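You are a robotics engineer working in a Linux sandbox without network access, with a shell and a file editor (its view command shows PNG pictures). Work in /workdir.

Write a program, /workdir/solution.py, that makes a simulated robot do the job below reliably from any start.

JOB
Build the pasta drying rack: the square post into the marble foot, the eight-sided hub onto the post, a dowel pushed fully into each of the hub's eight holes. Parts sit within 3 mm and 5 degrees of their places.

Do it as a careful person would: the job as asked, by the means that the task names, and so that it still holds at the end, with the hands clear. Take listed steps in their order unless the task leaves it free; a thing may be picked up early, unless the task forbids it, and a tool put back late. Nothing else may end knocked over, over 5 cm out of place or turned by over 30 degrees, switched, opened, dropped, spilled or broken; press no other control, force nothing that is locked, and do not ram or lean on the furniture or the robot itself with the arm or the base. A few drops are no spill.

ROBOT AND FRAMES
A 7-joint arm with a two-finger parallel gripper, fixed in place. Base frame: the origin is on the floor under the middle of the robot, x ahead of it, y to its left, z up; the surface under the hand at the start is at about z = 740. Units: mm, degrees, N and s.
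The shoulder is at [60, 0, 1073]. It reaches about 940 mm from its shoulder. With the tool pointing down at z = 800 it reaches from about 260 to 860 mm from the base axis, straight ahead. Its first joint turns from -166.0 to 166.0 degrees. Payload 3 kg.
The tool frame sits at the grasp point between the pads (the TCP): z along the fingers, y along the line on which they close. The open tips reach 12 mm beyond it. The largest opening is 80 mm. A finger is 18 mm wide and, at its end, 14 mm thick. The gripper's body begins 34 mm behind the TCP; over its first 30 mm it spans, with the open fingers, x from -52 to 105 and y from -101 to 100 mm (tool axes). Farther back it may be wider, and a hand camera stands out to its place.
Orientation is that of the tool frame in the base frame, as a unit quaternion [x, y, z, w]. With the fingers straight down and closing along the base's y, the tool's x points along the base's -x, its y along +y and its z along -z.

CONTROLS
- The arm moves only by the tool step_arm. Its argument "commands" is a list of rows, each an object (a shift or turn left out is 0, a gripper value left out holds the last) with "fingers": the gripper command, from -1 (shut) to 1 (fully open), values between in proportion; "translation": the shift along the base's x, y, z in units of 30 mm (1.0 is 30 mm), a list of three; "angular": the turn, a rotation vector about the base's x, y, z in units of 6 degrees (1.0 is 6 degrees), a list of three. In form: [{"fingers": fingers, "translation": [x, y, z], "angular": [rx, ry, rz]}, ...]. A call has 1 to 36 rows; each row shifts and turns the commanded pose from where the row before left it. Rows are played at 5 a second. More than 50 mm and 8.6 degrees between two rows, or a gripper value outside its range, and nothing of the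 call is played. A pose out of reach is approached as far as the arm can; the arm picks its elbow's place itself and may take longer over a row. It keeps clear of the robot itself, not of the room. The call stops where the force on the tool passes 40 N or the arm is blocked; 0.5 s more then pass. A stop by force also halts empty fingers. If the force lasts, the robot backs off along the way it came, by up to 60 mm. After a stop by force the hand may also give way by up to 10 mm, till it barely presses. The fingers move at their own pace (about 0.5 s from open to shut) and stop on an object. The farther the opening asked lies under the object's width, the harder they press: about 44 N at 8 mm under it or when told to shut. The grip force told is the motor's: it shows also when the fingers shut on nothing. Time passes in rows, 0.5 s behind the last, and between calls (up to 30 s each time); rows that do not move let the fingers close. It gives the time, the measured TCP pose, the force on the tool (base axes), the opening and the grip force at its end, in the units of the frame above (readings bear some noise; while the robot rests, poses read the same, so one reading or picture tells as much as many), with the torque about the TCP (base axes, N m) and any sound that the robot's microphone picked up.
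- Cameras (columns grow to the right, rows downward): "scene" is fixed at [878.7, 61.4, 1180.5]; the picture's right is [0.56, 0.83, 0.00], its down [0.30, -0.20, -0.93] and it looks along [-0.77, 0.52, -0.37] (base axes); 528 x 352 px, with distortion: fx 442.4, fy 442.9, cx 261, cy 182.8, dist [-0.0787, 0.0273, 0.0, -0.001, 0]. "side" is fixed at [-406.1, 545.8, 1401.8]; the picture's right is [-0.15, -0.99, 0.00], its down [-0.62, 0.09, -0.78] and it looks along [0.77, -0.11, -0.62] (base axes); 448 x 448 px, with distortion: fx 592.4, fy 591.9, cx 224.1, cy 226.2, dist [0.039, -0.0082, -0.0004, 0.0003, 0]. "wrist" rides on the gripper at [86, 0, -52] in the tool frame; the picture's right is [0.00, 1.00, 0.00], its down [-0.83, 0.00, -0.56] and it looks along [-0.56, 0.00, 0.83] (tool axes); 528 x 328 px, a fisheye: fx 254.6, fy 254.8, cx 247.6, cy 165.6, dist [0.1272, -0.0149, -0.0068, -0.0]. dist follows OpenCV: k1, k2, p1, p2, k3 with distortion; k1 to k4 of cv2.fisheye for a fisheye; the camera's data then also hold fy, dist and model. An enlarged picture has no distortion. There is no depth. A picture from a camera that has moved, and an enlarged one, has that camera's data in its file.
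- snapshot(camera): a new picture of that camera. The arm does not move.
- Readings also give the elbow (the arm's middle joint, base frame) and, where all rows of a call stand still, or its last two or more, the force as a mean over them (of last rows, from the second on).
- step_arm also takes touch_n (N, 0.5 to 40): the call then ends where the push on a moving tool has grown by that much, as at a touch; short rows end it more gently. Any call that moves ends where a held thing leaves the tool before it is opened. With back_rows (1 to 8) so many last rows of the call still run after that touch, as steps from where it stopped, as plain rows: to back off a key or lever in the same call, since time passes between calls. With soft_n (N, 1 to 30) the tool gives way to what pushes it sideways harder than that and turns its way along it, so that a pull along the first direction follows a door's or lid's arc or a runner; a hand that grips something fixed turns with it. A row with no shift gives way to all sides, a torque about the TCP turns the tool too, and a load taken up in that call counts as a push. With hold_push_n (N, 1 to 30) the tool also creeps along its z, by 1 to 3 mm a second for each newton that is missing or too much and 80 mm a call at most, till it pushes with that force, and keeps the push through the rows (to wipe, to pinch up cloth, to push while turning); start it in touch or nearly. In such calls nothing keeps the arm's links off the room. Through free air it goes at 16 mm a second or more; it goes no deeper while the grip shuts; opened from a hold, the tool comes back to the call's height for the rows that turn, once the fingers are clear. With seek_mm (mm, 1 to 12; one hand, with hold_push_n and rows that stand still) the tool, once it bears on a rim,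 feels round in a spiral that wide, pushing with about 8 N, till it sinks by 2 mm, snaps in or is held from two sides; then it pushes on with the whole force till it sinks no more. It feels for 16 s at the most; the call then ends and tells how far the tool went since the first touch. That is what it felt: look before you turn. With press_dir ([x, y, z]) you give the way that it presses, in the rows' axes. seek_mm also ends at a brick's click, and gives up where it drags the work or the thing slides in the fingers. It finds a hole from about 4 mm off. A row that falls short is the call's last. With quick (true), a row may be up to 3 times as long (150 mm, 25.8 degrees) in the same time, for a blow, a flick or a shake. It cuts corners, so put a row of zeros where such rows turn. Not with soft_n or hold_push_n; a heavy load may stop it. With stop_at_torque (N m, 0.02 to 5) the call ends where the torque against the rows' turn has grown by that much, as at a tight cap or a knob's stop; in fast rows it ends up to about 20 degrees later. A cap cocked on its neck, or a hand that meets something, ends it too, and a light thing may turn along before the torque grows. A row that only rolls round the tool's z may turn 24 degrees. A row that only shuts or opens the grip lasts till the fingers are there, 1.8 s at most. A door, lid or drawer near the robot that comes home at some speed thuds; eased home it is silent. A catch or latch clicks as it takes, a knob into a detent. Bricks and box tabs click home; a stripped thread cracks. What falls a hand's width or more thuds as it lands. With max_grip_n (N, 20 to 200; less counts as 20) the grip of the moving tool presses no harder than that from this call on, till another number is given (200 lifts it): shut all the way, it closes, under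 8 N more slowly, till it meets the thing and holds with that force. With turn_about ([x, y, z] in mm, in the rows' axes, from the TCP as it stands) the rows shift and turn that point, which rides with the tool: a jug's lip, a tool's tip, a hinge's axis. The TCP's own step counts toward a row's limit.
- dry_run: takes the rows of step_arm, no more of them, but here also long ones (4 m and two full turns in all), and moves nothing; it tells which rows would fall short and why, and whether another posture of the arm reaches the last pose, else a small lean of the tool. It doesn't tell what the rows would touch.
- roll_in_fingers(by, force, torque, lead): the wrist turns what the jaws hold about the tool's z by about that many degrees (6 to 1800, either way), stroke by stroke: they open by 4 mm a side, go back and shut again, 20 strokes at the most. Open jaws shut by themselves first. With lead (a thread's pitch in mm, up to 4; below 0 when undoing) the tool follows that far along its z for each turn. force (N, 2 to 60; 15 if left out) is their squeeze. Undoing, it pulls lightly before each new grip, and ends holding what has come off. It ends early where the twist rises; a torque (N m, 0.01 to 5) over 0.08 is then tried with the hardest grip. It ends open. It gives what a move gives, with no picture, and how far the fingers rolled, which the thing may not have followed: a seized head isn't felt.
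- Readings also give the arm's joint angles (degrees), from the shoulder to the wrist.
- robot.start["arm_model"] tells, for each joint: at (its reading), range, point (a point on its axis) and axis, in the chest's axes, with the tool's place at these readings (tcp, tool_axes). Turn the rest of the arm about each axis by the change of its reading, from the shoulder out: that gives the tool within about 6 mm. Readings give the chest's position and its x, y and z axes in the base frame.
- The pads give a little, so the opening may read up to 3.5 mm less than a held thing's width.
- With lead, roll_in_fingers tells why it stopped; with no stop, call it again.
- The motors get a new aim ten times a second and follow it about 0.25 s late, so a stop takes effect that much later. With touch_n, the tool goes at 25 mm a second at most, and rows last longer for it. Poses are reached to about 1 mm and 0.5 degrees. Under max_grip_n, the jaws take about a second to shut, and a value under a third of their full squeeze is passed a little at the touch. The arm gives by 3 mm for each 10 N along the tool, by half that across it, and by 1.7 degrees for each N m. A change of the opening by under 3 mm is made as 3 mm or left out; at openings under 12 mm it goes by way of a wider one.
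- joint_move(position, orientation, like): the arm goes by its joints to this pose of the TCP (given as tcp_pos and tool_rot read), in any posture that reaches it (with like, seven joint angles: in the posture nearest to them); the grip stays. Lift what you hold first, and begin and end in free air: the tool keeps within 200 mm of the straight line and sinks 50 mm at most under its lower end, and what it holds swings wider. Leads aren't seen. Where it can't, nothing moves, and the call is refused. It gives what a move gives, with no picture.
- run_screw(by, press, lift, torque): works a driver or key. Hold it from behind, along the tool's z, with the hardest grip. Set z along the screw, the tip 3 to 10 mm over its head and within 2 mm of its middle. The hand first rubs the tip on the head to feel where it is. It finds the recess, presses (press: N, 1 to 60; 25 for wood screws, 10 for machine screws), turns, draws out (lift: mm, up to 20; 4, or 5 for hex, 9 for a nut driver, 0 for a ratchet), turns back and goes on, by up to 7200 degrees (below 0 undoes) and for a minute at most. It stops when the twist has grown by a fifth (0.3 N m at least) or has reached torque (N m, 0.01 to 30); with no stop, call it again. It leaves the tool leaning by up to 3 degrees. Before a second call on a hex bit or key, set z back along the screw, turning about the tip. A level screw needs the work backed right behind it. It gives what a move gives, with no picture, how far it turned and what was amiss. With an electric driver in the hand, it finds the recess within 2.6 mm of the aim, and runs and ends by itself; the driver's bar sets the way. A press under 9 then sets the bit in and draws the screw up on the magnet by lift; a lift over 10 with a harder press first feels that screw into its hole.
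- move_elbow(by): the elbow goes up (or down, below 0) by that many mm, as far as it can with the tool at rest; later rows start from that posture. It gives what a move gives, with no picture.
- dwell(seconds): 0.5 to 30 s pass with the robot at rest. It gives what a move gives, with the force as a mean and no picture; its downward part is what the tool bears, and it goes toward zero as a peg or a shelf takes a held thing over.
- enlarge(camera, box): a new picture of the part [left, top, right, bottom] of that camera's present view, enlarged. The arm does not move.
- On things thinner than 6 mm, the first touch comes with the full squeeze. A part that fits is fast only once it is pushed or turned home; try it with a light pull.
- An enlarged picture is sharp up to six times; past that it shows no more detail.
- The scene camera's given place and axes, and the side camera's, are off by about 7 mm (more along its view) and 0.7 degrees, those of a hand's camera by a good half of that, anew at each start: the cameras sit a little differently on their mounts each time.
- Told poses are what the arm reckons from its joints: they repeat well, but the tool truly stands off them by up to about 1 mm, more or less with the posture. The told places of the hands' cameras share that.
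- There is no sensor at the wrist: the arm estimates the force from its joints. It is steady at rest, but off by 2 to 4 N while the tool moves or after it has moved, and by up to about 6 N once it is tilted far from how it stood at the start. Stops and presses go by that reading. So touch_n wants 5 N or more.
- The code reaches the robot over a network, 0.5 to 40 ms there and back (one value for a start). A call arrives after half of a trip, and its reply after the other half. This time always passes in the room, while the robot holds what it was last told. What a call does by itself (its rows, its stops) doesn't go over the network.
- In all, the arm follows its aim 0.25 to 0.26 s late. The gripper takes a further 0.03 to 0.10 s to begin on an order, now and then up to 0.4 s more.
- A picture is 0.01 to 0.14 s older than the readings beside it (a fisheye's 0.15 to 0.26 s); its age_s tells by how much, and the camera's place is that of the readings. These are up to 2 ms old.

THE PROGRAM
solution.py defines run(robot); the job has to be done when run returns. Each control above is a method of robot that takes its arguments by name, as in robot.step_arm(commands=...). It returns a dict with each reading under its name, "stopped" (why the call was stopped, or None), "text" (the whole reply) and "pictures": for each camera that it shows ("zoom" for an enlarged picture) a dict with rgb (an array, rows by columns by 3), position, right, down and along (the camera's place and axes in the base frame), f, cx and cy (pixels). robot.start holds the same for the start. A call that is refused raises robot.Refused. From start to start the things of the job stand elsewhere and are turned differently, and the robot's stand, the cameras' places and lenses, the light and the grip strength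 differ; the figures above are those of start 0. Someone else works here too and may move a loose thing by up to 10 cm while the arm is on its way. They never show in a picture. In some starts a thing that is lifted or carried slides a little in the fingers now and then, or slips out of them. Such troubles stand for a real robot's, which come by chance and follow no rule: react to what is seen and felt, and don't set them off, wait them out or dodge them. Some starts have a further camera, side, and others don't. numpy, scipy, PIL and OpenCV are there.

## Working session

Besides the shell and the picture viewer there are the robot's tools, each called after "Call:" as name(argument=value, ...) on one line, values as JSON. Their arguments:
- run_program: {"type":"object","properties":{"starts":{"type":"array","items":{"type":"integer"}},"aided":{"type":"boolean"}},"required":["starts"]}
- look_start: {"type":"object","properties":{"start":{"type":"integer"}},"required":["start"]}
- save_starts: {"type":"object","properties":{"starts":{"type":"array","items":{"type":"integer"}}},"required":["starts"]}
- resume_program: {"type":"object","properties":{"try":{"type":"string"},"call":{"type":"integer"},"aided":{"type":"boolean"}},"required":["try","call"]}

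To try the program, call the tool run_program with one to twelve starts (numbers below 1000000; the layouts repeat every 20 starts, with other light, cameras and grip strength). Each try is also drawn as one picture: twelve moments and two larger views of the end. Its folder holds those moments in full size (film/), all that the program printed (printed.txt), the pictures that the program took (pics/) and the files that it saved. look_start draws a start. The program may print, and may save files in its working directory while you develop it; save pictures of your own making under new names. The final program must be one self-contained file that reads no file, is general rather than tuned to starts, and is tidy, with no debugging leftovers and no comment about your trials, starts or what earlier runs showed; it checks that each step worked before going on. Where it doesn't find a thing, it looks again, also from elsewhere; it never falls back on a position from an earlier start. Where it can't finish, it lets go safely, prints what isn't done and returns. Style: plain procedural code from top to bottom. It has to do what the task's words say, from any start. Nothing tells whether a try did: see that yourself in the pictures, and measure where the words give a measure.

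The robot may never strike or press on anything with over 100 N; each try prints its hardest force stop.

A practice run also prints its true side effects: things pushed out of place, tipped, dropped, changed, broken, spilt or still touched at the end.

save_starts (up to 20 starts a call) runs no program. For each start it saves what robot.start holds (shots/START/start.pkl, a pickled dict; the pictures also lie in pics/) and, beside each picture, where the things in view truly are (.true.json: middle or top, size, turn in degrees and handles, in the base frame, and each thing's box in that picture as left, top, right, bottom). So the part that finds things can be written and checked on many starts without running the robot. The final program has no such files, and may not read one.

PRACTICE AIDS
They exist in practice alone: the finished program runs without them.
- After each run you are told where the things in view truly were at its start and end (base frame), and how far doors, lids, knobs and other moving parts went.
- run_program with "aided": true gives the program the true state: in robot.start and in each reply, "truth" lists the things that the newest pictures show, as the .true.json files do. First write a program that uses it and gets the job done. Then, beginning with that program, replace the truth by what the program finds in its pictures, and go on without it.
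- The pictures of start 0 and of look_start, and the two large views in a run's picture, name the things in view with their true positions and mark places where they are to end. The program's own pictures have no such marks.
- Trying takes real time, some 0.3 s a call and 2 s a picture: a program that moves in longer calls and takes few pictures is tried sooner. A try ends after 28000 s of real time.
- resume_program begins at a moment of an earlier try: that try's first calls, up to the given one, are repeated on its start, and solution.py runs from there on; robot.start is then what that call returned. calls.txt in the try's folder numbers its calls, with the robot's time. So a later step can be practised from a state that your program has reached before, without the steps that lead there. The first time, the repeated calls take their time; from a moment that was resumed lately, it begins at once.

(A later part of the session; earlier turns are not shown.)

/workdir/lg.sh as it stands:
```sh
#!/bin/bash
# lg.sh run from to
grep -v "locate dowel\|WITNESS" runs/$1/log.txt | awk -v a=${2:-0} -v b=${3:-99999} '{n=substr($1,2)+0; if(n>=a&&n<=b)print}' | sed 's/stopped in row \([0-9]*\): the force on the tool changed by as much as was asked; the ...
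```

Call:
run_program(starts=[9,12,13,15,18,16,17,19,21,23,26,28], aided=true)

```text
start 9: the program ran to its end; ended at 830 s after 553 calls; force stops 0; side effects: none; picture: runs/023_start9/film.png
truly, at the start (base frame, mm): marble foot middle [380.0, 639.0, 767.0], turned -45.0 degrees; square post middle [531.0, 705.0, 752.0], turned -42.0 degrees; eight-sided hub middle [215.0, 576.0, 779.0], turned -58.0 degrees; dowel middle [389.0, 377.0, 758.0], turned 49.0 degrees; dowel middle [411.0, 402.0, 758.0], turned 49.0 degrees; dowel middle [434.0, 428.0, 758.0], turned 49.0 degrees; dowel middle [456.0, 453.0, 758.0], turned 49.0 degrees; dowel middle [478.0, 479.0, 758.0], turned 49.0 degrees; dowel middle [501.0, 504.0, 758.0], turned 49.0 degrees; dowel middle [523.0, 530.0, 758.0], turned 49.0 degrees; dowel middle [546.0, 555.0, 758.0], turned 49.0 degrees; dowel rest middle [468.0, 467.0, 749.0], turned -41.0 degrees; brown mailer right inner wall middle [202.0, 695.0, 741.0], turned to 0.0 degrees (shut 90.0, open 0.0); brown mailer right wall top middle [180.0, 717.0, 741.0], turned to 0.0 degrees (shut 90.0, open 0.0)
truly, at the end (base frame, mm): marble foot middle [380.0, 639.0, 767.0], turned -45.0 degrees; square post middle [380.0, 639.0, 866.0], turned 45.0 degrees; eight-sided hub middle [380.0, 639.0, 997.0], turned -45.0 degrees; dowel middle [380.0, 541.0, 996.0], turned 101.0 degrees; dowel middle [450.0, 570.0, 995.0], turned 60.0 degrees; dowel middle [311.0, 570.0, 995.0], turned -29.0 degrees; dowel middle [478.0, 640.0, 996.0], turned 95.0 degrees; dowel middle [451.0, 709.0, 995.0], turned 138.0 degrees; dowel middle [380.0, 737.0, 996.0], turned -161.0 degrees; dowel middle [282.0, 640.0, 995.0],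 turned -77.0 degrees; dowel middle [312.0, 710.0, 995.0], turned 34.0 degrees
truly, parts that move: brown mailer right inner wall turns from 90 (shut) to 0 (open) degrees: 0 at the start, 0 to 0 on the way, 0 at the end; brown mailer right wall top turns from 90 (shut) to 0 (open) degrees: 0 at the start, 0 to 0 on the way, 0 at the end; brown mailer right outer wall turns from 90 (shut) to 0 (open) degrees: -0 at the start, -0 to -0 on the way, -0 at the end; brown mailer right back ear turns from 90 (shut) to 0 (open) degrees: 0 at the start, 0 to 0 on the way, 0 at the end; brown mailer right front ear turns from 90 (shut) to 0 (open) degrees: -0 at the start, -0 to -0 on the way, -0 at the end; brown mailer right lid wing turns from 90 (shut) to 0 (open) degrees: 0 at the start, 0 to 0 on the way, 0 at the end
Trouble: the post slipped out of the fingers.
The rack is built.

start 12: the program ran to its end; ended at 1143 s after 1252 calls; force stops 0; side effects: pasta dowel on the floor; picture: runs/023_start12/film.png
truly, at the start (base frame, mm): marble foot middle [261.0, 665.0, 767.0], turned -153.0 degrees; square post middle [373.0, 750.0, 752.0], turned -36.0 degrees; eight-sided hub middle [179.0, 508.0, 779.0], turned 120.0 degrees; dowel middle [278.0, 393.0, 758.0], turned 37.0 degrees; dowel middle [305.0, 413.0, 758.0], turned 37.0 degrees; dowel middle [332.0, 433.0, 758.0], turned 37.0 degrees; dowel middle [360.0, 454.0, 758.0], turned 37.0 degrees; dowel middle [387.0, 474.0, 758.0], turned 37.0 degrees; dowel middle [414.0, 494.0, 758.0], turned 37.0 degrees; dowel middle [442.0, 514.0, 758.0], turned 37.0 degrees; dowel middle [469.0, 535.0, 758.0], turned 37.0 degrees; dowel rest middle [374.0, 464.0, 749.0], turned -53.0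 degrees; whey pan middle [509.0, 325.0, 751.0], turned 45.0 degrees; brown mailer right inner wall middle [96.0, 730.0, 741.0], turned to 0.0 degrees (shut 90.0, open 0.0)
truly, at the end (base frame, mm): marble foot middle [265.0, 673.0, 767.0], turned -154.0 degrees; square post middle [265.0, 674.0, 866.0], turned 26.0 degrees; eight-sided hub middle [264.0, 675.0, 997.0], turned 116.0 degrees; dowel middle [278.0, 392.0, 758.0], turned 37.0 degrees; dowel middle [305.0, 413.0, 758.0], turned 37.0 degrees; dowel middle [332.0, 433.0, 758.0], turned 37.0 degrees; dowel middle [359.0, 453.0, 758.0], turned 37.0 degrees; dowel middle [387.0, 474.0, 758.0], turned 37.0 degrees; dowel middle [182.0, 239.0, 6.0], turned 3.0 degrees; dowel middle [172.0, 709.0, 993.0], turned -95.0 degrees; dowel middle [221.0, 763.0, 993.0], turned -7.0 degrees
truly, parts that move: brown mailer right inner wall turns from 90 (shut) to 0 (open) degrees: 0 at the start, 0 to 0 on the way, 0 at the end; brown mailer right wall top turns from 90 (shut) to 0 (open) degrees: 0 at the start, 0 to 0 on the way, 0 at the end; brown mailer right outer wall turns from 90 (shut) to 0 (open) degrees: -0 at the start, -0 to -0 on the way, -0 at the end; brown mailer right back ear turns from 90 (shut) to 0 (open) degrees: 0 at the start, 0 to 0 on the way, 0 at the end; brown mailer right front ear turns from 90 (shut) to 0 (open) degrees: -0 at the start, -0 to -0 on the way, -0 at the end; brown mailer right lid wing turns from 90 (shut) to 0 (open) degrees: 0 at the start, 0 to 0 on the way, 0 at the end
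Trouble: the hand didn't get where it should (None).
Trouble: the dowel slipped out of the fingers.
Trouble: the arm can't swing there (it found no way there; nothing moved).
Trouble: the arm can't swing there (it found no way there; nothing moved).
Trouble: the arm can't swing there (it found no way there; nothing moved).
Trouble: the arm can't swing there (it found no way there; nothing moved).
Trouble: the arm can't swing there (it found no way there; nothing moved).
Trouble: the arm can't swing there (it found no way there; nothing moved).
Trouble: the arm can't swing there (it found no way there; nothing moved).
Trouble: the arm can't swing there (it found no way there; nothing moved).
Trouble: the arm can't swing there (it found no way there; nothing moved).
Trouble: the arm can't swing there (it found no way there; nothing moved).
Not done: 6 holes have no dowel; 1 dowels may not be fully in.

start 13: the program ran to its end; ended at 810 s after 535 calls; force stops 0; side effects: none; picture: runs/023_start13/film.png
truly, at the start (base frame, mm): marble foot middle [388.0, 641.0, 767.0], turned 50.0 degrees; square post middle [515.0, 712.0, 752.0], turned -41.0 degrees; eight-sided hub middle [225.0, 543.0, 779.0], turned -14.0 degrees; dowel middle [384.0, 356.0, 758.0], turned 39.0 degrees; dowel middle [410.0, 377.0, 758.0], turned 39.0 degrees; dowel middle [436.0, 399.0, 758.0], turned 39.0 degrees; dowel middle [463.0, 420.0, 758.0], turned 39.0 degrees; dowel middle [489.0, 442.0, 758.0], turned 39.0 degrees; dowel middle [515.0, 464.0, 758.0], turned 39.0 degrees; dowel middle [541.0, 485.0, 758.0], turned 39.0 degrees; dowel middle [568.0, 507.0, 758.0], turned 39.0 degrees; whey pan middle [615.0, 290.0, 751.0], turned 45.0 degrees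; dowel rest middle [476.0, 432.0, 749.0], turned -51.0 degrees; curd mould middle [686.0, 148.0, 773.0], turned 45.0 degrees
truly, at the end (base frame, mm): marble foot middle [388.0, 640.0, 767.0], turned 50.0 degrees; square post middle [388.0, 640.0, 866.0], turned 140.0 degrees; eight-sided hub middle [388.0, 641.0, 997.0], turned -40.0 degrees; dowel middle [397.0, 543.0, 996.0], turned 75.0 degrees; dowel middle [463.0, 578.0, 995.0], turned 65.0 degrees; dowel middle [325.0, 565.0, 995.0], turned -25.0 degrees; dowel middle [485.0, 650.0, 996.0], turned 101.0 degrees; dowel middle [450.0, 716.0, 996.0], turned 145.0 degrees; dowel middle [290.0, 632.0, 995.0], turned -70.0 degrees; dowel middle [378.0, 738.0, 996.0], turned -18.0 degrees; dowel middle [312.0, 702.0, 995.0], turned -112.0 degrees
truly, parts that move: brown mailer right inner wall turns from 90 (shut) to 0 (open) degrees: 0 at the start, 0 to 0 on the way, 0 at the end; brown mailer right wall top turns from 90 (shut) to 0 (open) degrees: 0 at the start, 0 to 0 on the way, 0 at the end; brown mailer right outer wall turns from 90 (shut) to 0 (open) degrees: -0 at the start, -0 to -0 on the way, -0 at the end; brown mailer right back ear turns from 90 (shut) to 0 (open) degrees: 0 at the start, 0 to 0 on the way, 0 at the end; brown mailer right front ear turns from 90 (shut) to 0 (open) degrees: -0 at the start, -0 to -0 on the way, -0 at the end; brown mailer right lid wing turns from 90 (shut) to 0 (open) degrees: 0 at the start, 0 to 0 on the way, 0 at the end
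The rack is built.

start 15: the program ran to its end; ended at 726 s after 467 calls; force stops 0; side effects: none; picture: runs/023_start15/film.png
truly, at the start (base frame, mm): marble foot middle [340.0, 675.0, 767.0], turned -125.0 degrees; square post middle [465.0, 764.0, 752.0], turned -45.0 degrees; eight-sided hub middle [222.0, 557.0, 779.0], turned -50.0 degrees; dowel middle [384.0, 392.0, 758.0], turned 45.0 degrees; dowel middle [408.0, 416.0, 758.0], turned 45.0 degrees; dowel middle [432.0, 440.0, 758.0], turned 45.0 degrees; dowel middle [456.0, 464.0, 758.0], turned 45.0 degrees; dowel middle [480.0, 488.0, 758.0], turned 45.0 degrees; dowel middle [504.0, 512.0, 758.0], turned 45.0 degrees; dowel middle [529.0, 536.0, 758.0], turned 45.0 degrees; dowel middle [553.0, 560.0, 758.0], turned 45.0 degrees; curd mould middle [651.0, 184.0, 773.0], turned 45.0 degrees; whey pan middle [580.0, 325.0, 751.0], turned 45.0 degrees; follower disc middle [735.0, 269.0, 754.0], turned 45.0 degrees; dowel rest middle [469.0, 476.0, 749.0], turned -45.0 degrees
truly, at the end (base frame, mm): marble foot middle [340.0, 676.0, 767.0], turned -125.0 degrees; square post middle [340.0, 676.0, 866.0], turned 55.0 degrees; eight-sided hub middle [340.0, 676.0, 997.0], turned -35.0 degrees; dowel middle [357.0, 580.0, 995.0], turned 24.0 degrees; dowel middle [420.0, 620.0, 995.0], turned 67.0 degrees; dowel middle [285.0, 595.0, 995.0], turned -18.0 degrees; dowel middle [438.0, 691.0, 996.0], turned 103.0 degrees; dowel middle [398.0, 755.0, 996.0], turned -173.0 degrees; dowel middle [243.0, 658.0, 995.0], turned -61.0 degrees; dowel middle [324.0, 773.0, 995.0], turned -9.0 degrees; dowel middle [259.0, 732.0, 995.0], turned -110.0 degrees
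truly, parts that move: brown mailer right inner wall turns from 90 (shut) to 0 (open) degrees: 0 at the start, 0 to 0 on the way, 0 at the end; brown mailer right wall top turns from 90 (shut) to 0 (open) degrees: 0 at the start, 0 to 0 on the way, 0 at the end; brown mailer right outer wall turns from 90 (shut) to 0 (open) degrees: -0 at the start, -0 to -0 on the way, -0 at the end; brown mailer right back ear turns from 90 (shut) to 0 (open) degrees: 0 at the start, 0 to 0 on the way, 0 at the end; brown mailer right front ear turns from 90 (shut) to 0 (open) degrees: -0 at the start, -0 to -0 on the way, -0 at the end; brown mailer right lid wing turns from 90 (shut) to 0 (open) degrees: 0 at the start, 0 to 0 on the way, 0 at the end
The rack is built.

start 18: the program ran to its end; ended at 722 s after 513 calls; force stops 0; side effects: pasta hub on the floor; picture: runs/023_start18/film.png
truly, at the start (base frame, mm): marble foot middle [353.0, 679.0, 767.0], turned -50.0 degrees; square post middle [487.0, 716.0, 752.0], turned -41.0 degrees; eight-sided hub middle [278.0, 511.0, 779.0], turned -154.0 degrees; dowel middle [386.0, 392.0, 758.0], turned 53.0 degrees; dowel middle [406.0, 419.0, 758.0], turned 53.0 degrees; dowel middle [427.0, 446.0, 758.0], turned 53.0 degrees; dowel middle [447.0, 473.0, 758.0], turned 53.0 degrees; dowel middle [467.0, 501.0, 758.0], turned 53.0 degrees; dowel middle [488.0, 528.0, 758.0], turned 53.0 degrees; dowel middle [508.0, 555.0, 758.0], turned 53.0 degrees; dowel middle [529.0, 582.0, 758.0], turned 53.0 degrees; brown mailer right front ear middle [55.0, 719.0, 741.0], turned to -0.0 degrees (shut 90.0, open 0.0); brown mailer front wall middle [-31.0, 804.0, 741.0], turned to 0.0 degrees (shut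 90.0, open 0.0); brown mailer right inner wall middle [167.0, 730.0, 741.0], turned to 0.0 degrees (shut 90.0, open 0.0); brown mailer right wall top middle [144.0, 753.0, 741.0], turned to 0.0 degrees (shut 90.0, open 0.0)
truly, at the end (base frame, mm): marble foot middle [353.0, 679.0, 767.0], turned -50.0 degrees; square post middle [353.0, 679.0, 866.0], turned 130.0 degrees; eight-sided hub middle [411.0, 206.0, 41.0], turned 176.0 degrees; dowel middle [386.0, 392.0, 758.0], turned 53.0 degrees; dowel middle [406.0, 419.0, 758.0], turned 53.0 degrees; dowel middle [427.0, 446.0, 758.0], turned 53.0 degrees; dowel middle [447.0, 473.0, 758.0], turned 53.0 degrees; dowel middle [467.0, 501.0, 758.0], turned 53.0 degrees; dowel middle [488.0, 528.0, 758.0], turned 53.0 degrees; dowel middle [508.0, 555.0, 758.0], turned 53.0 degrees; dowel middle [529.0, 582.0, 758.0], turned 53.0 degrees
truly, parts that move: brown mailer right front ear turns from 90 (shut) to 0 (open) degrees: -0 at the start, -0 to -0 on the way, -0 at the end; brown mailer front wall turns from 90 (shut) to 0 (open) degrees: 0 at the start, 0 to 0 on the way, 0 at the end; brown mailer right inner wall turns from 90 (shut) to 0 (open) degrees: 0 at the start, 0 to 0 on the way, 0 at the end; brown mailer right wall top turns from 90 (shut) to 0 (open) degrees: 0 at the start, 0 to 0 on the way, 0 at the end; brown mailer right outer wall turns from 90 (shut) to 0 (open) degrees: -0 at the start, -0 to -0 on the way, -0 at the end; brown mailer right back ear turns from 90 (shut) to 0 (open) degrees: 0 at the start, 0 to 0 on the way, 0 at the end; brown mailer right lid wing turns from 90 (shut) to 0 (open) degrees: 0 at the start, 0 to 0 on the way, 0 at the end
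Trouble: the hub slipped out of the fingers.
Trouble: the arm can't swing there (it found no way there; nothing moved).
Trouble: the arm can't swing there (it found no way there; nothing moved).
Trouble: the arm can't swing there (it found no way there; nothing moved).
Trouble: the arm can't swing there (it found no way there; nothing moved).
Trouble: the arm can't swing there (it found no way there; nothing moved).
Trouble: the arm can't swing there (it found no way there; nothing moved).
Trouble: the arm can't swing there (it found no way there; nothing moved).
Trouble: the arm can't swing there (it found no way there; nothing moved).
Trouble: the arm can't swing there (it found no way there; nothing moved).
Trouble: the arm can't swing there (it found no way there; nothing moved).
Trouble: the arm can't swing there (it found no way there; nothing moved).
Not done: the hub isn't on the post; 8 holes have no dowel.

start 16: the program ran to its end; ended at 747 s after 503 calls; force stops 0; side effects: none; picture: runs/023_start16/film.png
truly, at the start (base frame, mm): marble foot middle [259.0, 593.0, 767.0], turned -115.0 degrees; square post middle [436.0, 639.0, 752.0], turned -45.0 degrees; eight-sided hub middle [167.0, 439.0, 779.0], turned 128.0 degrees; dowel middle [315.0, 287.0, 758.0], turned 53.0 degrees; dowel middle [335.0, 314.0, 758.0], turned 53.0 degrees; dowel middle [355.0, 342.0, 758.0], turned 53.0 degrees; dowel middle [376.0, 369.0, 758.0], turned 53.0 degrees; dowel middle [396.0, 396.0, 758.0], turned 53.0 degrees; dowel middle [417.0, 423.0, 758.0], turned 53.0 degrees; dowel middle [437.0, 450.0, 758.0], turned 53.0 degrees; dowel middle [458.0, 477.0, 758.0], turned 53.0 degrees; dowel rest middle [387.0, 383.0, 749.0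], turned -37.0 degrees; whey pan middle [509.0, 255.0, 751.0], turned 45.0 degrees; curd mould middle [580.0, 113.0, 773.0], turned 45.0 degrees
truly, at the end (base frame, mm): marble foot middle [259.0, 593.0, 767.0], turned -115.0 degrees; square post middle [259.0, 593.0, 866.0], turned 155.0 degrees; eight-sided hub middle [259.0, 593.0, 997.0], turned 155.0 degrees; dowel middle [293.0, 501.0, 995.0], turned 33.0 degrees; dowel middle [348.0, 551.0, 995.0], turned 81.0 degrees; dowel middle [217.0, 504.0, 995.0], turned -9.0 degrees; dowel middle [351.0, 627.0, 995.0], turned 125.0 degrees; dowel middle [167.0, 560.0, 995.0], turned -55.0 degrees; dowel middle [301.0, 682.0, 995.0], turned 168.0 degrees; dowel middle [225.0, 685.0, 995.0], turned -146.0 degrees; dowel middle [170.0, 634.0, 995.0], turned -100.0 degrees
truly, parts that move: brown mailer right inner wall turns from 90 (shut) to 0 (open) degrees: 0 at the start, 0 to 0 on the way, 0 at the end; brown mailer right wall top turns from 90 (shut) to 0 (open) degrees: 0 at the start, 0 to 0 on the way, 0 at the end; brown mailer right outer wall turns from 90 (shut) to 0 (open) degrees: -0 at the start, -0 to -0 on the way, -0 at the end; brown mailer right back ear turns from 90 (shut) to 0 (open) degrees: 0 at the start, 0 to 0 on the way, 0 at the end; brown mailer right lid wing turns from 90 (shut) to 0 (open) degrees: 0 at the start, 0 to 0 on the way, 0 at the end; brown mailer right front ear turns from 90 (shut) to 0 (open) degrees: -0 at the start, -0 to -0 on the way, -0 at the end
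The rack is built.

start 17: the program crashed; ended at 463 s after 371 calls; force stops 0; side effects: pasta hub is still touched; picture: runs/023_start17/film.png
truly, at the start (base frame, mm): marble foot middle [320.0, 555.0, 767.0], turned -51.0 degrees; square post middle [491.0, 653.0, 752.0], turned -53.0 degrees; eight-sided hub middle [163.0, 501.0, 779.0], turned 135.0 degrees; dowel middle [388.0, 329.0, 758.0], turned 42.0 degrees; dowel middle [413.0, 352.0, 758.0], turned 42.0 degrees; dowel middle [439.0, 374.0, 758.0], turned 42.0 degrees; dowel middle [464.0, 397.0, 758.0], turned 42.0 degrees; dowel middle [489.0, 420.0, 758.0], turned 42.0 degrees; dowel middle [515.0, 442.0, 758.0], turned 42.0 degrees; dowel middle [540.0, 465.0, 758.0], turned 42.0 degrees; dowel middle [565.0, 488.0, 758.0], turned 42.0 degrees; curd mould middle [651.0, 113.0, 773.0], turned 45.0 degrees; whey pan middle [580.0, 255.0, 751.0], turned 45.0 degrees; follower disc middle [735.0, 198.0, 754.0], turned 45.0 degrees
truly, at the end (base frame, mm): marble foot middle [367.0, 592.0, 767.0], turned -51.0 degrees; square post middle [368.0, 592.0, 866.0], turned 129.0 degrees; eight-sided hub middle [254.0, 567.0, 1136.0], turned -45.0 degrees; dowel middle [388.0, 329.0, 758.0], turned 42.0 degrees; dowel middle [413.0, 352.0, 758.0], turned 42.0 degrees; dowel middle [439.0, 374.0, 758.0], turned 42.0 degrees; dowel middle [464.0, 397.0, 758.0], turned 42.0 degrees; dowel middle [489.0, 420.0, 758.0], turned 42.0 degrees; dowel middle [515.0, 442.0, 758.0], turned 42.0 degrees; dowel middle [540.0, 465.0, 758.0], turned 42.0 degrees; dowel middle [565.0, 488.0, 758.0], turned 42.0 degrees; brown mailer right inner wall middle [167.0, 660.0, 741.0], turned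 to 0.0 degrees (shut 90.0, open 0.0); brown mailer right wall top middle [145.0, 682.0, 741.0], turned to 0.0 degrees (shut 90.0, open 0.0)
truly, parts that move: brown mailer right inner wall turns from 90 (shut) to 0 (open) degrees: 0 at the start, 0 to 0 on the way, 0 at the end; brown mailer right wall top turns from 90 (shut) to 0 (open) degrees: 0 at the start, 0 to 0 on the way, 0 at the end; brown mailer right outer wall turns from 90 (shut) to 0 (open) degrees: -0 at the start, -0 to -0 on the way, -0 at the end; brown mailer right front ear turns from 90 (shut) to 0 (open) degrees: -0 at the start, -0 to -0 on the way, -0 at the end; brown mailer right back ear turns from 90 (shut) to 0 (open) degrees: 0 at the start, 0 to 0 on the way, 0 at the end; brown mailer right lid wing turns from 90 (shut) to 0 (open) degrees: 0 at the start, 0 to 0 on the way, 0 at the end
Trouble: the foot isn't where it was.
Trouble: the hub didn't go onto the post.
Trouble: the post isn't where it was.
Traceback (most recent call last):
  File "solution.py", line 1853, in run
    real_run(robot)
    ~~~~~~~~^^^^^^^
  File "solution.py", line 1734, in run
    survey(arm, scene)
    ~~~~~~^^^^^^^^^^^^
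  File "solution.py", line 1789, in g
    r=f(*a,**k)
  File "solution.py", line 1674, in survey
    found = search(arm, scene, STAND, spot, scene.table, 1, [scene.foot])
  File "solution.py", line 1063, in search
    T = locate(view_of(arm, part, guess, 30), part, guess, 9)
  File "solution.py", line 1790, in g
    if after: after(r,*a,**k)
              ~~~~~^^^^^^^^^^
  File "solution.py", line 1799, in <lambda>
    wrap_fn('locate',lambda r,view,part,guess,slack:view is not None and log('  locate',part.name,show(r),'' if r is None else 'moved %s'%(r-guess)[:3,3].round(1),drawn(part.name[:4]),true_near(D.last[2][:3,3])))
                                                                                                                                                                                        ~~~~~~~~~^^^^^^^^^^^^^^^^^
  File "solution.py", line 1779, in true_near
    t=min(D.truth,key=lambda t:np.linalg.norm(np.array(t['centre'])-p));return 'TRUE %s %s yaw %s tilt %s'%(t['name'][-5:],t['centre'],t['yaw'],t['tilt'])
                                                                                                                                       ~^^^^^^^
KeyError: 'yaw'

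start 19: the program ran to its end; ended at 748 s after 483 calls; force stops 0; side effects: none; picture: runs/023_start19/film.png
truly, at the start (base frame, mm): marble foot middle [413.0, 609.0, 767.0], turned 132.0 degrees; square post middle [579.0, 642.0, 752.0], turned -40.0 degrees; eight-sided hub middle [310.0, 465.0, 779.0], turned -130.0 degrees; dowel middle [408.0, 332.0, 758.0], turned 42.0 degrees; dowel middle [434.0, 355.0, 758.0], turned 42.0 degrees; dowel middle [459.0, 377.0, 758.0], turned 42.0 degrees; dowel middle [484.0, 400.0, 758.0], turned 42.0 degrees; dowel middle [510.0, 423.0, 758.0], turned 42.0 degrees; dowel middle [535.0, 445.0, 758.0], turned 42.0 degrees; dowel middle [560.0, 468.0, 758.0], turned 42.0 degrees; dowel middle [586.0, 491.0, 758.0], turned 42.0 degrees; brown mailer right front ear middle [126.0, 648.0, 741.0], turned to -0.0 degrees (shut 90.0, open 0.0); brown mailer front wall middle [40.0, 733.0, 741.0], turned to 0.0 degrees (shut 90.0, open 0.0)
truly, at the end (base frame, mm): marble foot middle [412.0, 609.0, 767.0], turned 132.0 degrees; square post middle [412.0, 609.0, 866.0], turned 132.0 degrees; eight-sided hub middle [412.0, 609.0, 997.0], turned -138.0 degrees; dowel middle [407.0, 511.0, 996.0], turned 17.0 degrees; dowel middle [477.0, 536.0, 995.0], turned 58.0 degrees; dowel middle [338.0, 544.0, 995.0], turned -32.0 degrees; dowel middle [510.0, 604.0, 996.0], turned 92.0 degrees; dowel middle [485.0, 675.0, 996.0], turned 137.0 degrees; dowel middle [314.0, 615.0, 995.0], turned -78.0 degrees; dowel middle [417.0, 707.0, 996.0], turned -24.0 degrees; dowel middle [347.0, 683.0, 996.0], turned -119.0 degrees
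truly, parts that move: brown mailer right front ear turns from 90 (shut) to 0 (open) degrees: -0 at the start, -0 to -0 on the way, -0 at the end; brown mailer front wall turns from 90 (shut) to 0 (open) degrees: 0 at the start, 0 to 0 on the way, 0 at the end; brown mailer right inner wall turns from 90 (shut) to 0 (open) degrees: 0 at the start, 0 to 0 on the way, 0 at the end; brown mailer right wall top turns from 90 (shut) to 0 (open) degrees: 0 at the start, 0 to 0 on the way, 0 at the end; brown mailer right outer wall turns from 90 (shut) to 0 (open) degrees: -0 at the start, -0 to -0 on the way, -0 at the end; brown mailer right back ear turns from 90 (shut) to 0 (open) degrees: 0 at the start, 0 to 0 on the way, 0 at the end; brown mailer right lid wing turns from 90 (shut) to 0 (open) degrees: 0 at the start, 0 to 0 on the way, 0 at the end
The rack is built.

start 21: the program ran to its end; ended at 944 s after 1106 calls; force stops 0; side effects: none; picture: runs/023_start21/film.png
truly, at the start (base frame, mm): marble foot middle [455.0, 578.0, 767.0], turned -48.0 degrees; square post middle [573.0, 650.0, 752.0], turned -47.0 degrees; eight-sided hub middle [300.0, 498.0, 779.0], turned -73.0 degrees; dowel middle [463.0, 301.0, 758.0], turned 39.0 degrees; dowel middle [489.0, 323.0, 758.0], turned 39.0 degrees; dowel middle [516.0, 344.0, 758.0], turned 39.0 degrees; dowel middle [542.0, 365.0, 758.0], turned 39.0 degrees; dowel middle [569.0, 386.0, 758.0], turned 39.0 degrees; dowel middle [596.0, 408.0, 758.0], turned 39.0 degrees; dowel middle [622.0, 429.0, 758.0], turned 39.0 degrees; dowel middle [649.0, 450.0, 758.0], turned 39.0 degrees; dowel rest middle [556.0, 376.0, 749.0], turned -51.0 degrees; whey pan middle [686.0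, 219.0, 751.0], turned 45.0 degrees
truly, at the end (base frame, mm): marble foot middle [455.0, 578.0, 767.0], turned -48.0 degrees; square post middle [455.0, 578.0, 866.0], turned 132.0 degrees; eight-sided hub middle [455.0, 578.0, 997.0], turned -48.0 degrees; dowel middle [462.0, 301.0, 758.0], turned 39.0 degrees; dowel middle [489.0, 322.0, 758.0], turned 39.0 degrees; dowel middle [515.0, 344.0, 758.0], turned 39.0 degrees; dowel middle [542.0, 365.0, 758.0], turned 39.0 degrees; dowel middle [569.0, 387.0, 758.0], turned 39.0 degrees; dowel middle [595.0, 407.0, 758.0], turned 39.0 degrees; dowel middle [389.0, 650.0, 995.0], turned -115.0 degrees; dowel middle [580.0, 401.0, 758.0], turned -141.0 degrees; brown mailer right front ear middle [162.0, 613.0, 741.0], turned to -0.0 degrees (shut 90.0, open 0.0)
truly, parts that move: brown mailer right inner wall turns from 90 (shut) to 0 (open) degrees: 0 at the start, 0 to 0 on the way, 0 at the end; brown mailer right wall top turns from 90 (shut) to 0 (open) degrees: 0 at the start, 0 to 0 on the way, 0 at the end; brown mailer right front ear turns from 90 (shut) to 0 (open) degrees: -0 at the start, -0 to -0 on the way, -0 at the end; brown mailer right outer wall turns from 90 (shut) to 0 (open) degrees: -0 at the start, -0 to -0 on the way, -0 at the end; brown mailer right back ear turns from 90 (shut) to 0 (open) degrees: 0 at the start, 0 to 0 on the way, 0 at the end; brown mailer right lid wing turns from 90 (shut) to 0 (open) degrees: 0 at the start, 0 to 0 on the way, 0 at the end; brown mailer front wall turns from 90 (shut) to 0 (open) degrees: 0 at the start, 0 to 0 on the way, 0 at the end
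Trouble: the dowel slipped out of the fingers.
Trouble: the hand met something on its way to the dowel.
Trouble: the arm can't swing there (it found no way there; nothing moved).
Trouble: the arm can't swing there (it found no way there; nothing moved).
Trouble: the arm can't swing there (it found no way there; nothing moved).
Trouble: the arm can't swing there (it found no way there; nothing moved).
Trouble: the arm can't swing there (it found no way there; nothing moved).
Trouble: the arm can't swing there (it found no way there; nothing moved).
Trouble: the arm can't swing there (it found no way there; nothing moved).
Trouble: the arm can't swing there (it found no way there; nothing moved).
Trouble: the arm can't swing there (it found no way there; nothing moved).
Trouble: the arm can't swing there (it found no way there; nothing moved).
Not done: 7 holes have no dowel.

start 23: the program ran to its end; ended at 745 s after 482 calls; force stops 0; side effects: none; picture: runs/023_start23/film.png
truly, at the start (base frame, mm): marble foot middle [260.0, 627.0, 767.0], turned -54.0 degrees; square post middle [423.0, 700.0, 752.0], turned -38.0 degrees; eight-sided hub middle [214.0, 458.0, 779.0], turned 139.0 degrees; dowel middle [314.0, 346.0, 758.0], turned 48.0 degrees; dowel middle [337.0, 372.0, 758.0], turned 48.0 degrees; dowel middle [360.0, 397.0, 758.0], turned 48.0 degrees; dowel middle [383.0, 422.0, 758.0], turned 48.0 degrees; dowel middle [406.0, 447.0, 758.0], turned 48.0 degrees; dowel middle [429.0, 472.0, 758.0], turned 48.0 degrees; dowel middle [452.0, 497.0, 758.0], turned 48.0 degrees; dowel middle [475.0, 522.0, 758.0], turned 48.0 degrees; dowel rest middle [395.0, 435.0, 749.0], turned -42.0 degrees; whey pan middle [544.0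, 290.0, 751.0], turned 45.0 degrees
truly, at the end (base frame, mm): marble foot middle [260.0, 628.0, 767.0], turned -54.0 degrees; square post middle [260.0, 628.0, 866.0], turned 36.0 degrees; eight-sided hub middle [260.0, 627.0, 997.0], turned 126.0 degrees; dowel middle [317.0, 548.0, 995.0], turned 49.0 degrees; dowel middle [245.0, 530.0, 995.0], turned 6.0 degrees; dowel middle [357.0, 613.0, 995.0], turned 98.0 degrees; dowel middle [180.0, 570.0, 995.0], turned -39.0 degrees; dowel middle [339.0, 685.0, 996.0], turned 132.0 degrees; dowel middle [275.0, 724.0, 995.0], turned -171.0 degrees; dowel middle [163.0, 643.0, 995.0], turned -85.0 degrees; dowel middle [203.0, 707.0, 995.0], turned -129.0 degrees
truly, parts that move: brown mailer right inner wall turns from 90 (shut) to 0 (open) degrees: 0 at the start, 0 to 0 on the way, 0 at the end; brown mailer right wall top turns from 90 (shut) to 0 (open) degrees: 0 at the start, 0 to 0 on the way, 0 at the end; brown mailer right outer wall turns from 90 (shut) to 0 (open) degrees: -0 at the start, -0 to -0 on the way, -0 at the end; brown mailer right back ear turns from 90 (shut) to 0 (open) degrees: 0 at the start, 0 to 0 on the way, 0 at the end; brown mailer right front ear turns from 90 (shut) to 0 (open) degrees: -0 at the start, -0 to -0 on the way, -0 at the end; brown mailer right lid wing turns from 90 (shut) to 0 (open) degrees: 0 at the start, 0 to 0 on the way, 0 at the end
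The rack is built.

start 26: the program ran to its end; ended at 753 s after 512 calls; force stops 0; side effects: none; picture: runs/023_start26/film.png
truly, at the start (base frame, mm): marble foot middle [370.0, 541.0, 767.0], turned -50.0 degrees; square post middle [541.0, 615.0, 752.0], turned -50.0 degrees; eight-sided hub middle [217.0, 461.0, 779.0], turned -98.0 degrees; dowel middle [394.0, 262.0, 758.0], turned 47.0 degrees; dowel middle [417.0, 286.0, 758.0], turned 47.0 degrees; dowel middle [440.0, 311.0, 758.0], turned 47.0 degrees; dowel middle [463.0, 336.0, 758.0], turned 47.0 degrees; dowel middle [486.0, 361.0, 758.0], turned 47.0 degrees; dowel middle [510.0, 386.0, 758.0], turned 47.0 degrees; dowel middle [533.0, 411.0, 758.0], turned 47.0 degrees; dowel middle [556.0, 436.0, 758.0], turned 47.0 degrees; dowel rest middle [475.0, 349.0, 749.0], turned -43.0 degrees; whey pan middle [615.0, 219.0, 751.0], turned 45.0 degrees; curd mould middle [686.0, 78.0, 773.0], turned 45.0 degrees; follower disc middle [771.0, 163.0, 754.0], turned 45.0 degrees
truly, at the end (base frame, mm): marble foot middle [369.0, 542.0, 767.0], turned -50.0 degrees; square post middle [369.0, 542.0, 866.0], turned 130.0 degrees; eight-sided hub middle [369.0, 542.0, 997.0], turned -140.0 degrees; dowel middle [361.0, 445.0, 996.0], turned 14.0 degrees; dowel middle [432.0, 467.0, 995.0], turned 53.0 degrees; dowel middle [467.0, 534.0, 995.0], turned 100.0 degrees; dowel middle [294.0, 479.0, 995.0], turned -36.0 degrees; dowel middle [444.0, 606.0, 995.0], turned 144.0 degrees; dowel middle [377.0, 640.0, 995.0], turned -169.0 degrees; dowel middle [271.0, 551.0, 995.0], turned -78.0 degrees; dowel middle [305.0, 617.0, 996.0], turned -122.0 degrees
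truly, parts that move: brown mailer right inner wall turns from 90 (shut) to 0 (open) degrees: 0 at the start, 0 to 0 on the way, 0 at the end; brown mailer right wall top turns from 90 (shut) to 0 (open) degrees: 0 at the start, 0 to 0 on the way, 0 at the end; brown mailer right outer wall turns from 90 (shut) to 0 (open) degrees: -0 at the start, -0 to -0 on the way, -0 at the end; brown mailer right front ear turns from 90 (shut) to 0 (open) degrees: -0 at the start, -0 to -0 on the way, -0 at the end; brown mailer right back ear turns from 90 (shut) to 0 (open) degrees: 0 at the start, 0 to 0 on the way, 0 at the end; brown mailer right lid wing turns from 90 (shut) to 0 (open) degrees: 0 at the start, 0 to 0 on the way, 0 at the end
The rack is built.

start 28: the program ran to its end; ended at 740 s after 494 calls; force stops 0; side effects: none; picture: runs/023_start28/film.png
truly, at the start (base frame, mm): marble foot middle [324.0, 492.0, 767.0], turned -38.0 degrees; square post middle [473.0, 523.0, 752.0], turned -38.0 degrees; eight-sided hub middle [152.0, 403.0, 779.0], turned 20.0 degrees; dowel middle [350.0, 213.0, 758.0], turned 43.0 degrees; dowel middle [375.0, 236.0, 758.0], turned 43.0 degrees; dowel middle [399.0, 260.0, 758.0], turned 43.0 degrees; dowel middle [424.0, 283.0, 758.0], turned 43.0 degrees; dowel middle [449.0, 306.0, 758.0], turned 43.0 degrees; dowel middle [474.0, 330.0, 758.0], turned 43.0 degrees; dowel middle [498.0, 353.0, 758.0], turned 43.0 degrees; dowel middle [523.0, 376.0, 758.0], turned 43.0 degrees; brown mailer right inner wall middle [131.0, 554.0, 741.0], turned to 0.0 degrees (shut 90.0, open 0.0); brown mailer right wall top middle [109.0, 576.0, 741.0], turned to 0.0 degrees (shut 90.0, open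 0.0); brown mailer right outer wall middle [86.0, 599.0, 741.0], turned to -0.0 degrees (shut 90.0, open 0.0); brown mailer right front ear middle [20.0, 542.0, 741.0], turned to -0.0 degrees (shut 90.0, open 0.0); brown mailer right back ear middle [143.0, 665.0, 741.0], turned to 0.0 degrees (shut 90.0, open 0.0)
truly, at the end (base frame, mm): marble foot middle [324.0, 492.0, 767.0], turned -38.0 degrees; square post middle [324.0, 492.0, 866.0], turned 142.0 degrees; eight-sided hub middle [324.0, 492.0, 997.0], turned -38.0 degrees; dowel middle [336.0, 395.0, 996.0], turned 13.0 degrees; dowel middle [401.0, 432.0, 995.0], turned 68.0 degrees; dowel middle [264.0, 414.0, 995.0], turned -22.0 degrees; dowel middle [421.0, 505.0, 995.0], turned 113.0 degrees; dowel middle [384.0, 570.0, 995.0], turned 158.0 degrees; dowel middle [227.0, 479.0, 995.0], turned -67.0 degrees; dowel middle [311.0, 590.0, 996.0], turned -152.0 degrees; dowel middle [246.0, 551.0, 995.0], turned -111.0 degrees
truly, parts that move: brown mailer right inner wall turns from 90 (shut) to 0 (open) degrees: 0 at the start, 0 to 0 on the way, 0 at the end; brown mailer right wall top turns from 90 (shut) to 0 (open) degrees: 0 at the start, 0 to 0 on the way, 0 at the end; brown mailer right outer wall turns from 90 (shut) to 0 (open) degrees: -0 at the start, -0 to -0 on the way, -0 at the end; brown mailer right front ear turns from 90 (shut) to 0 (open) degrees: -0 at the start, -0 to -0 on the way, -0 at the end; brown mailer right back ear turns from 90 (shut) to 0 (open) degrees: 0 at the start, 0 to 0 on the way, 0 at the end; brown mailer right lid wing turns from 90 (shut) to 0 (open) degrees: 0 at the start, 0 to 0 on the way, 0 at the end
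The rack is built.
```

```bash
cd /workdir; for r in 12 18 21; do echo "--- $r"; W=230 ./lg.sh 023_start$r | grep -v "spoke\|locate hub None" | grep -B12 -A3 -m2 "TROUBLE the hand\|TROUBLE the dowel sl\|TROUBLE the hub sl"; done
```

```text
--- 12
[264 398s]   locate hub [259.9 665.1 957.4] z[-0.015, 0.022, 1.0] x26.9 moved [-0.1 -0.1 -0.4] q 0.93 d067 TRUE d hub [259.0, 667.0, 997.0] yaw 117.0 tilt 1
[268 404s]   in hand dowel tip [-52.32  -0.22  -7.27] change [-0.18 -0.    0.56] turn [0.   0.24 0.  ] op 10.9 q -0.95 d068 d069
[278 418s]   PUSH hole 1 dir -1 pitch 17 roll 1 from [ 2.8 -0.   2. ] f0 -0.4 1:0.8 4:0.4 7:-0.2 10:-0.2 13:0.6 16:0.4 -> False q [  71.   35.    4.   82.   -5.   46. -176.]
[282 424s]   locate hub [259.8 664.9 957.5] z[-0.013, 0.02, 1.0] x26.9 moved [-0.1 -0.2  0.1] q 0.95 d070 TRUE d hub [259.0, 666.0, 997.0] yaw 117.0 tilt 1
[286 430s]   in hand dowel tip [-52.44  -0.17  -6.86] change [-0.12  0.05  0.41] turn [ 0.01  0.44 -0.04] op 10.9 q -0.96 d071 d072
[293 440s]   PUSH hole 1 dir -1 pitch 17 roll 1 from [-1.2 -0.3  2.1] f0 0.1 2:-1.1 4:-0.1 6:5.1 -> False q [  72.   38.    2.   78.   -4.   49. -177.]
[297 446s]   locate hub [260.5 663.9 957.7] z[-0.007, 0.004, 1.0] x26.9 moved [ 0.7 -1.   0.2] q 0.93 d073 TRUE d hub [260.0, 665.0, 997.0] yaw 117.0 tilt 0
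[301 451s]   in hand dowel tip [-52.27  -0.18  -7.43] change [ 0.17 -0.01 -0.57] turn [-0.01 -0.33  0.01] op 10.9 q -0.98 d074 d075
[320 480s]   PUSH hole 1 dir -1 pitch 17 roll 0 from [ 5.5 -0.1  1.5] f0 0.7 2:-0.9 4:1.8 6:4.0 10:1.5 13:1.5 16:1.8 20:1.6 23:0.5 25:2.1 28:3.4 31:3.6 34:4.6 37:5.1 40:4.4 43:4.9 -> False q [  71.   29.    2.   92.   -3.   42. -1
[324 488s]   locate hub [264.2 673.4 957.4] z[-0.021, 0.014, 1.0] x26.8 moved [ 3.7  9.5 -0.3] q 0.96 d076 TRUE d hub [263.0, 675.0, 997.0] yaw 117.0 tilt 1
[328 494s]   in hand dowel tip [-53.93  -0.23   8.7 ] change [-1.65 -0.05 16.13] turn [ 0.03 17.46  0.04] op 10.7 q 0.89 d077 d078
[330 494s]   in hand dowel tip [-55.2   -0.17   9.18] change [-1.27  0.06  0.48] turn [ 0.    0.22 -0.03] op 10.7 q 0.89 d079 d080
[332 499s] !! TROUBLE the hand didn't get where it should (None) ['build', 'insert_dowel', 'steer', 'move'] q 0.89 d081 d082
[332 499s] == survey cpu 14
[335 510s]    jump [ 211.  498. 1314.] like [  73.  -21.   -0.  113.    0.   63. -180.] got [  70.  -21.    2.  113.    1.   63. -181.]
[341 515s]   locate hub [264.1 672.1 957. ] z[-0.011, 0.024, 1.0] x25.9 moved [ 2.5 -3.3  3.6] q 0.95 d084 TRUE d hub [264.0, 675.0, 997.0] yaw 116.0 tilt 1
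[341 515s] == inspect_rack cpu 16
[345 521s]   locate hub [261.4 673.9 959.2] z[-0.004, 0.021, 1.0] x25.9 moved [-2.7  1.8  2.2] q 0.97 d086 TRUE d hub [264.0, 675.0, 997.0] yaw 116.0 tilt 1
[355 525s]    jump [  50.  520. 1313.] like [  91.  -21.   -0.  113.    0.   63. -180.] got [  90.  -21.    1.  113.    1.   62. -181.]
[357 528s]   locate hub [265.8 672.6 956.3] z[-0.008, 0.024, 1.0] x26.0 moved [ 4.4 -1.3 -2.9] q 0.93 d087 TRUE d hub [264.0, 675.0, 997.0] yaw 116.0 tilt 1
[365 528s]   holes {2: 21.5, 3: 22.0}
[365 528s] == insert_dowel None cpu 19
[367 537s]    STOPPED joint_move {'position': [191.54804025299245, 533.2937408258953, 1139.951176095005], 'orientation': [-0.22344876103766692, 0.9746284419955158, -0.011221608883994594, 0.006642795961016729], 'like': [76.53006558
[367 537s]     heard: thud
[367 537s]    jump [ 192.  533. 1140.] like [ 77.  -2.   0. 110.  -1.  72.  51.] got [ 70.   1.  10. 101.  -1.  83.   3.]
[367 537s] !! TROUBLE the dowel slipped out of the fingers ['run', 'run', 'build', 'insert_dowel', 'travel', 'jump', 'note'] q 0.11 d104 d105
[367 537s] == survey cpu 19
[368 539s]     heard: thud, thud
[369 544s]    jump [ 211.  498. 1314.] like [  73.  -21.   -0.  113.    0.   63. -180.] got [  73.  -21.    0.  113.    0.   63. -180.]
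--- 18
[75 109s]   pressed 5.6 3 [353.8 680.4 911.5] z[0.002, -0.003, -1.0] x-51.1 [-2.6 -3.2  3.5]
[76 110s]   pressed 5.6 3 [354.2 679.4 911.1] z[-0.002, 0.005, -1.0] x-49.7 [-3.  -2.1  4. ]
[77 111s]   pressed 5.6 3 [353.7 680.1 907.8] z[0.005, -0.002, -1.0] x-48.4 [-3.1 -0.6 -2.6]
[78 112s]   pressed 5.6 3 [353.6 679.9 902.2] z[0.004, 0.006, -1.0] x-46.7 [-5.3 -2.4  0.5]
[79 117s]   pressed 12.6 20 [353.3 680.1 874.5] z[0.006, 0.006, -1.0] x-46.4 [-5.   -3.44  5.79]
[80 118s]   seat True left 9.3 F [-4.31 -2.53 -0.19]
[83 122s]   locate foot with the post [353.7 678.8 740.3] z[-0.003, 0.0, 1.0] x40.4 moved [-0.5 -1.4  1.7] q 0.76 d026 TRUE  foot [353.0, 679.0, 767.0] yaw -50.0 tilt 0
[83 122s] == pick_hub cpu 6
[87 131s]    jump [ 263.  479. 1142.] like [ 67. -16.  -0. 132.  -0.  47.   0.] got [ 65. -16.   2. 132.   1.  47.  -1.]
[90 135s]   locate hub [277.  511.4 741.4] z[0.001, -0.002, 1.0] x26.0 moved [-0.   0.3  1. ] q 0.85 d027 TRUE d hub [278.0, 511.0, 779.0] yaw -154.0 tilt 0
[95 143s]   grasped hub miss [ 0.77  0.38 -0.53] [ 0.14  0.16 -0.1 ] op 25.5 F [-0.31 -0.76  0.7 ] q [ 65.  26.   1. 136.  -5.  -0.   4.]
[96 145s]    STOPPED step_arm {} stopped in row 8: the held thing left the tool F [-2.1, -0.6, 0.1] tcp [276.9, 511.8, 880.0]
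[96 145s] !! TROUBLE the hub slipped out of the fingers ['build', 'pick_hub', 'move', 'glide', 'note'] q 0.85 d028
[96 145s] == survey cpu 6
[97 147s]     heard: thud
[99 154s]    jump [ 266.  477. 1158.] like [  67.  -20.   -0.  135.   -0.   40. -180.] got [  67.  -20.   -1.  135.    0.   40. -180.]
--- 21
[113 160s]   post top [454.32 576.56 987.34] [454.4 576.9 867.3] z[0.001, 0.003, -1.0] x42.5 q 0.97 d035 d036 TRUE  post [455.0, 578.0, 866.0] yaw 132.0 tilt 0
[115 162s]   in hand hub tip [21.72 -0.15 65.06] change [-0.11  0.83  0.05] turn [-0.83  0.2  -0.37] op 26.0 q 0.79 d037
[121 176s]   pressed 18.7 20 [455.2 577.2 958.4] z[-0.005, -0.008, 1.0] x42.7 [-1.23  0.19 16.96]
[124 180s]   seat True left -0.9 F [-0.45 -0.78  6.53]
[127 184s]   locate hub [454.8 576.6 957.9] z[-0.002, 0.002, 1.0] x42.3 moved [ 0.8  0.1 -0.6] q 0.91 d038 TRUE d hub [455.0, 577.0, 997.0] yaw -48.0 tilt 0
[127 184s] == pick_dowel cpu 7
[127 184s]   plan grip [631.5 468.8 764.5] z[-0.033, 0.151, -0.988] x-50.8 held [25.7  0.   2.4] z[0.99, 0.0, -0.139] x-180.0 q [  34.   35.    4.  106.   10.   36. -100.] merit 20
[130 190s]    jump [ 464.  328. 1141.] like [ 37.  -9.  -0. 120.   9.  66. -96.] got [ 37.  -9.  -1. 120.   9.  66. -96.]
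[135 199s]   close_in [648.9 448.8 758.7] z[-0.624, 0.781, 0.003] x-51.6 moved [ 1.3 -0.6  0.1] q 0.95 d039 d040 TRUE dowel [649.0, 450.0, 758.0] yaw 39.0 tilt 90
[140 207s]   grasped dowel miss [0.67 0.17 0.21] [-0.08 -0.14  0.36] op 10.5 F [ 0.45 -1.47  1.5 ] q [ 36.  57.   2.  78.  10.  42. -99.]
[142 211s]    STOPPED step_arm {} stopped in row 6: the held thing left the tool F [-0.1, 0.0, 0.8] tcp [533.8, 388.7, 855.3]
[142 211s]     heard: thud
[142 211s] !! TROUBLE the dowel slipped out of the fingers ['build', 'pick_dowel', 'rise', 'move', 'glide', 'note'] q 0.95 d041 d042
[142 211s] == survey cpu 8
[145 218s]    jump [ 355.  429. 1315.] like [  55.  -21.    0.  113.    0.   63. -180.] got [  55.  -21.    0.  113.    0.   63. -180.]
[148 220s]   locate hub [453.9 576.4 958.6] z[0.003, 0.001, 1.0] x-2.6 moved [ 0.2 -1.4  4.8] q 1.00 d043 TRUE d hub [455.0, 577.0, 997.0] yaw -48.0 tilt 0
--
[201 261s]   close_in [622.2 426.8 759.2] z[-0.625, 0.781, 0.003] x-51.7 moved [ 1.5 -1.   0.7] q 0.95 d078 d079 TRUE dowel [622.0, 429.0, 758.0] yaw 39.0 tilt 90
[206 269s]   grasped dowel miss [0.52 0.46 0.16] [-0.    0.11 -0.34] op 10.5 F [ 0.08 -0.89  1.  ] q [  37.   51.    1.   90.   13.   37. -101.]
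[209 276s] == insert_dowel 2 cpu 16
[210 281s]    jump [ 381.  453. 1141.] like [ 57.   0.   0. 108.  -8.  75.  87.] got [ 45.   0.  12. 108.  -8.  75.  87.]
[212 284s]   locate hub [454.7 577.5 958.6] z[0.0, -0.004, 1.0] x42.4 moved [1.6 0.7 0.5] q 0.80 d080 TRUE d hub [455.0, 577.0, 997.0] yaw -48.0 tilt 0
[216 290s]   in hand dowel tip [-53.31  -0.19  13.97] change [ 0.1  -0.19  0.31] turn [-0.01 -0.2  -0.08] op 10.9 q 0.99 d081 d082
[230 311s]   PUSH hole 2 dir 77 pitch -8 roll 1 from [ 1.5 -0.3  1.6] f0 0.5 1:0.5 4:0.6 7:0.6 10:0.7 13:1.2 15:1.4 19:0.8 22:0.2 23:3.2 24:5.6 -> True q [ 56.  36.  10.  76. -14.  71. 116.]
[233 317s] == pick_dowel cpu 16
[233 317s]   plan grip [577.6 426.6 764.6] z[0.052, 0.047, -0.998] x128.7 held [-26.   0.   6.] z[-1.0, 0.0, 0.0] x180.0 q [ 39.  26.   0. 122.   0.  28.  91.] merit 21
[236 323s]    jump [ 460.  332. 1141.] like [ 40. -10.  -0. 120.   0.  65.  84.] got [ 37. -10.   2. 120.   0.  66.  84.]
[241 333s]   close_in [594.8 407.1 758.8] z[-0.625, 0.781, -0.001] x129.2 moved [0.6 0.5 0.2] q 0.95 d083 d084 TRUE dowel [595.0, 407.0, 758.0] yaw 39.0 tilt 90
[245 339s]    STOPPED step_arm {'touch_n': 8} row 7 touch F [-1.4, -0.8, 2.9] tcp [578.0, 426.4, 777.2]
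[246 341s] !! TROUBLE the hand met something on its way to the dowel ['build', 'pick_dowel', 'grasp'] q 0.95 d085 d086
[246 341s] == survey cpu 17
[249 353s]    jump [ 354.  429. 1315.] like [  56.  -21.    0.  113.    0.   63. -180.] got [  56.  -21.   -0.  113.   -0.   63. -180.]
[252 355s]   locate hub [454.1 576.5 958.5] z[-0.005, 0.009, 1.0] x-2.5 moved [ 0.6 -1.7  4.3] q 0.99 d087 TRUE d hub [455.0, 578.0, 997.0] yaw -48.0 tilt 1
```

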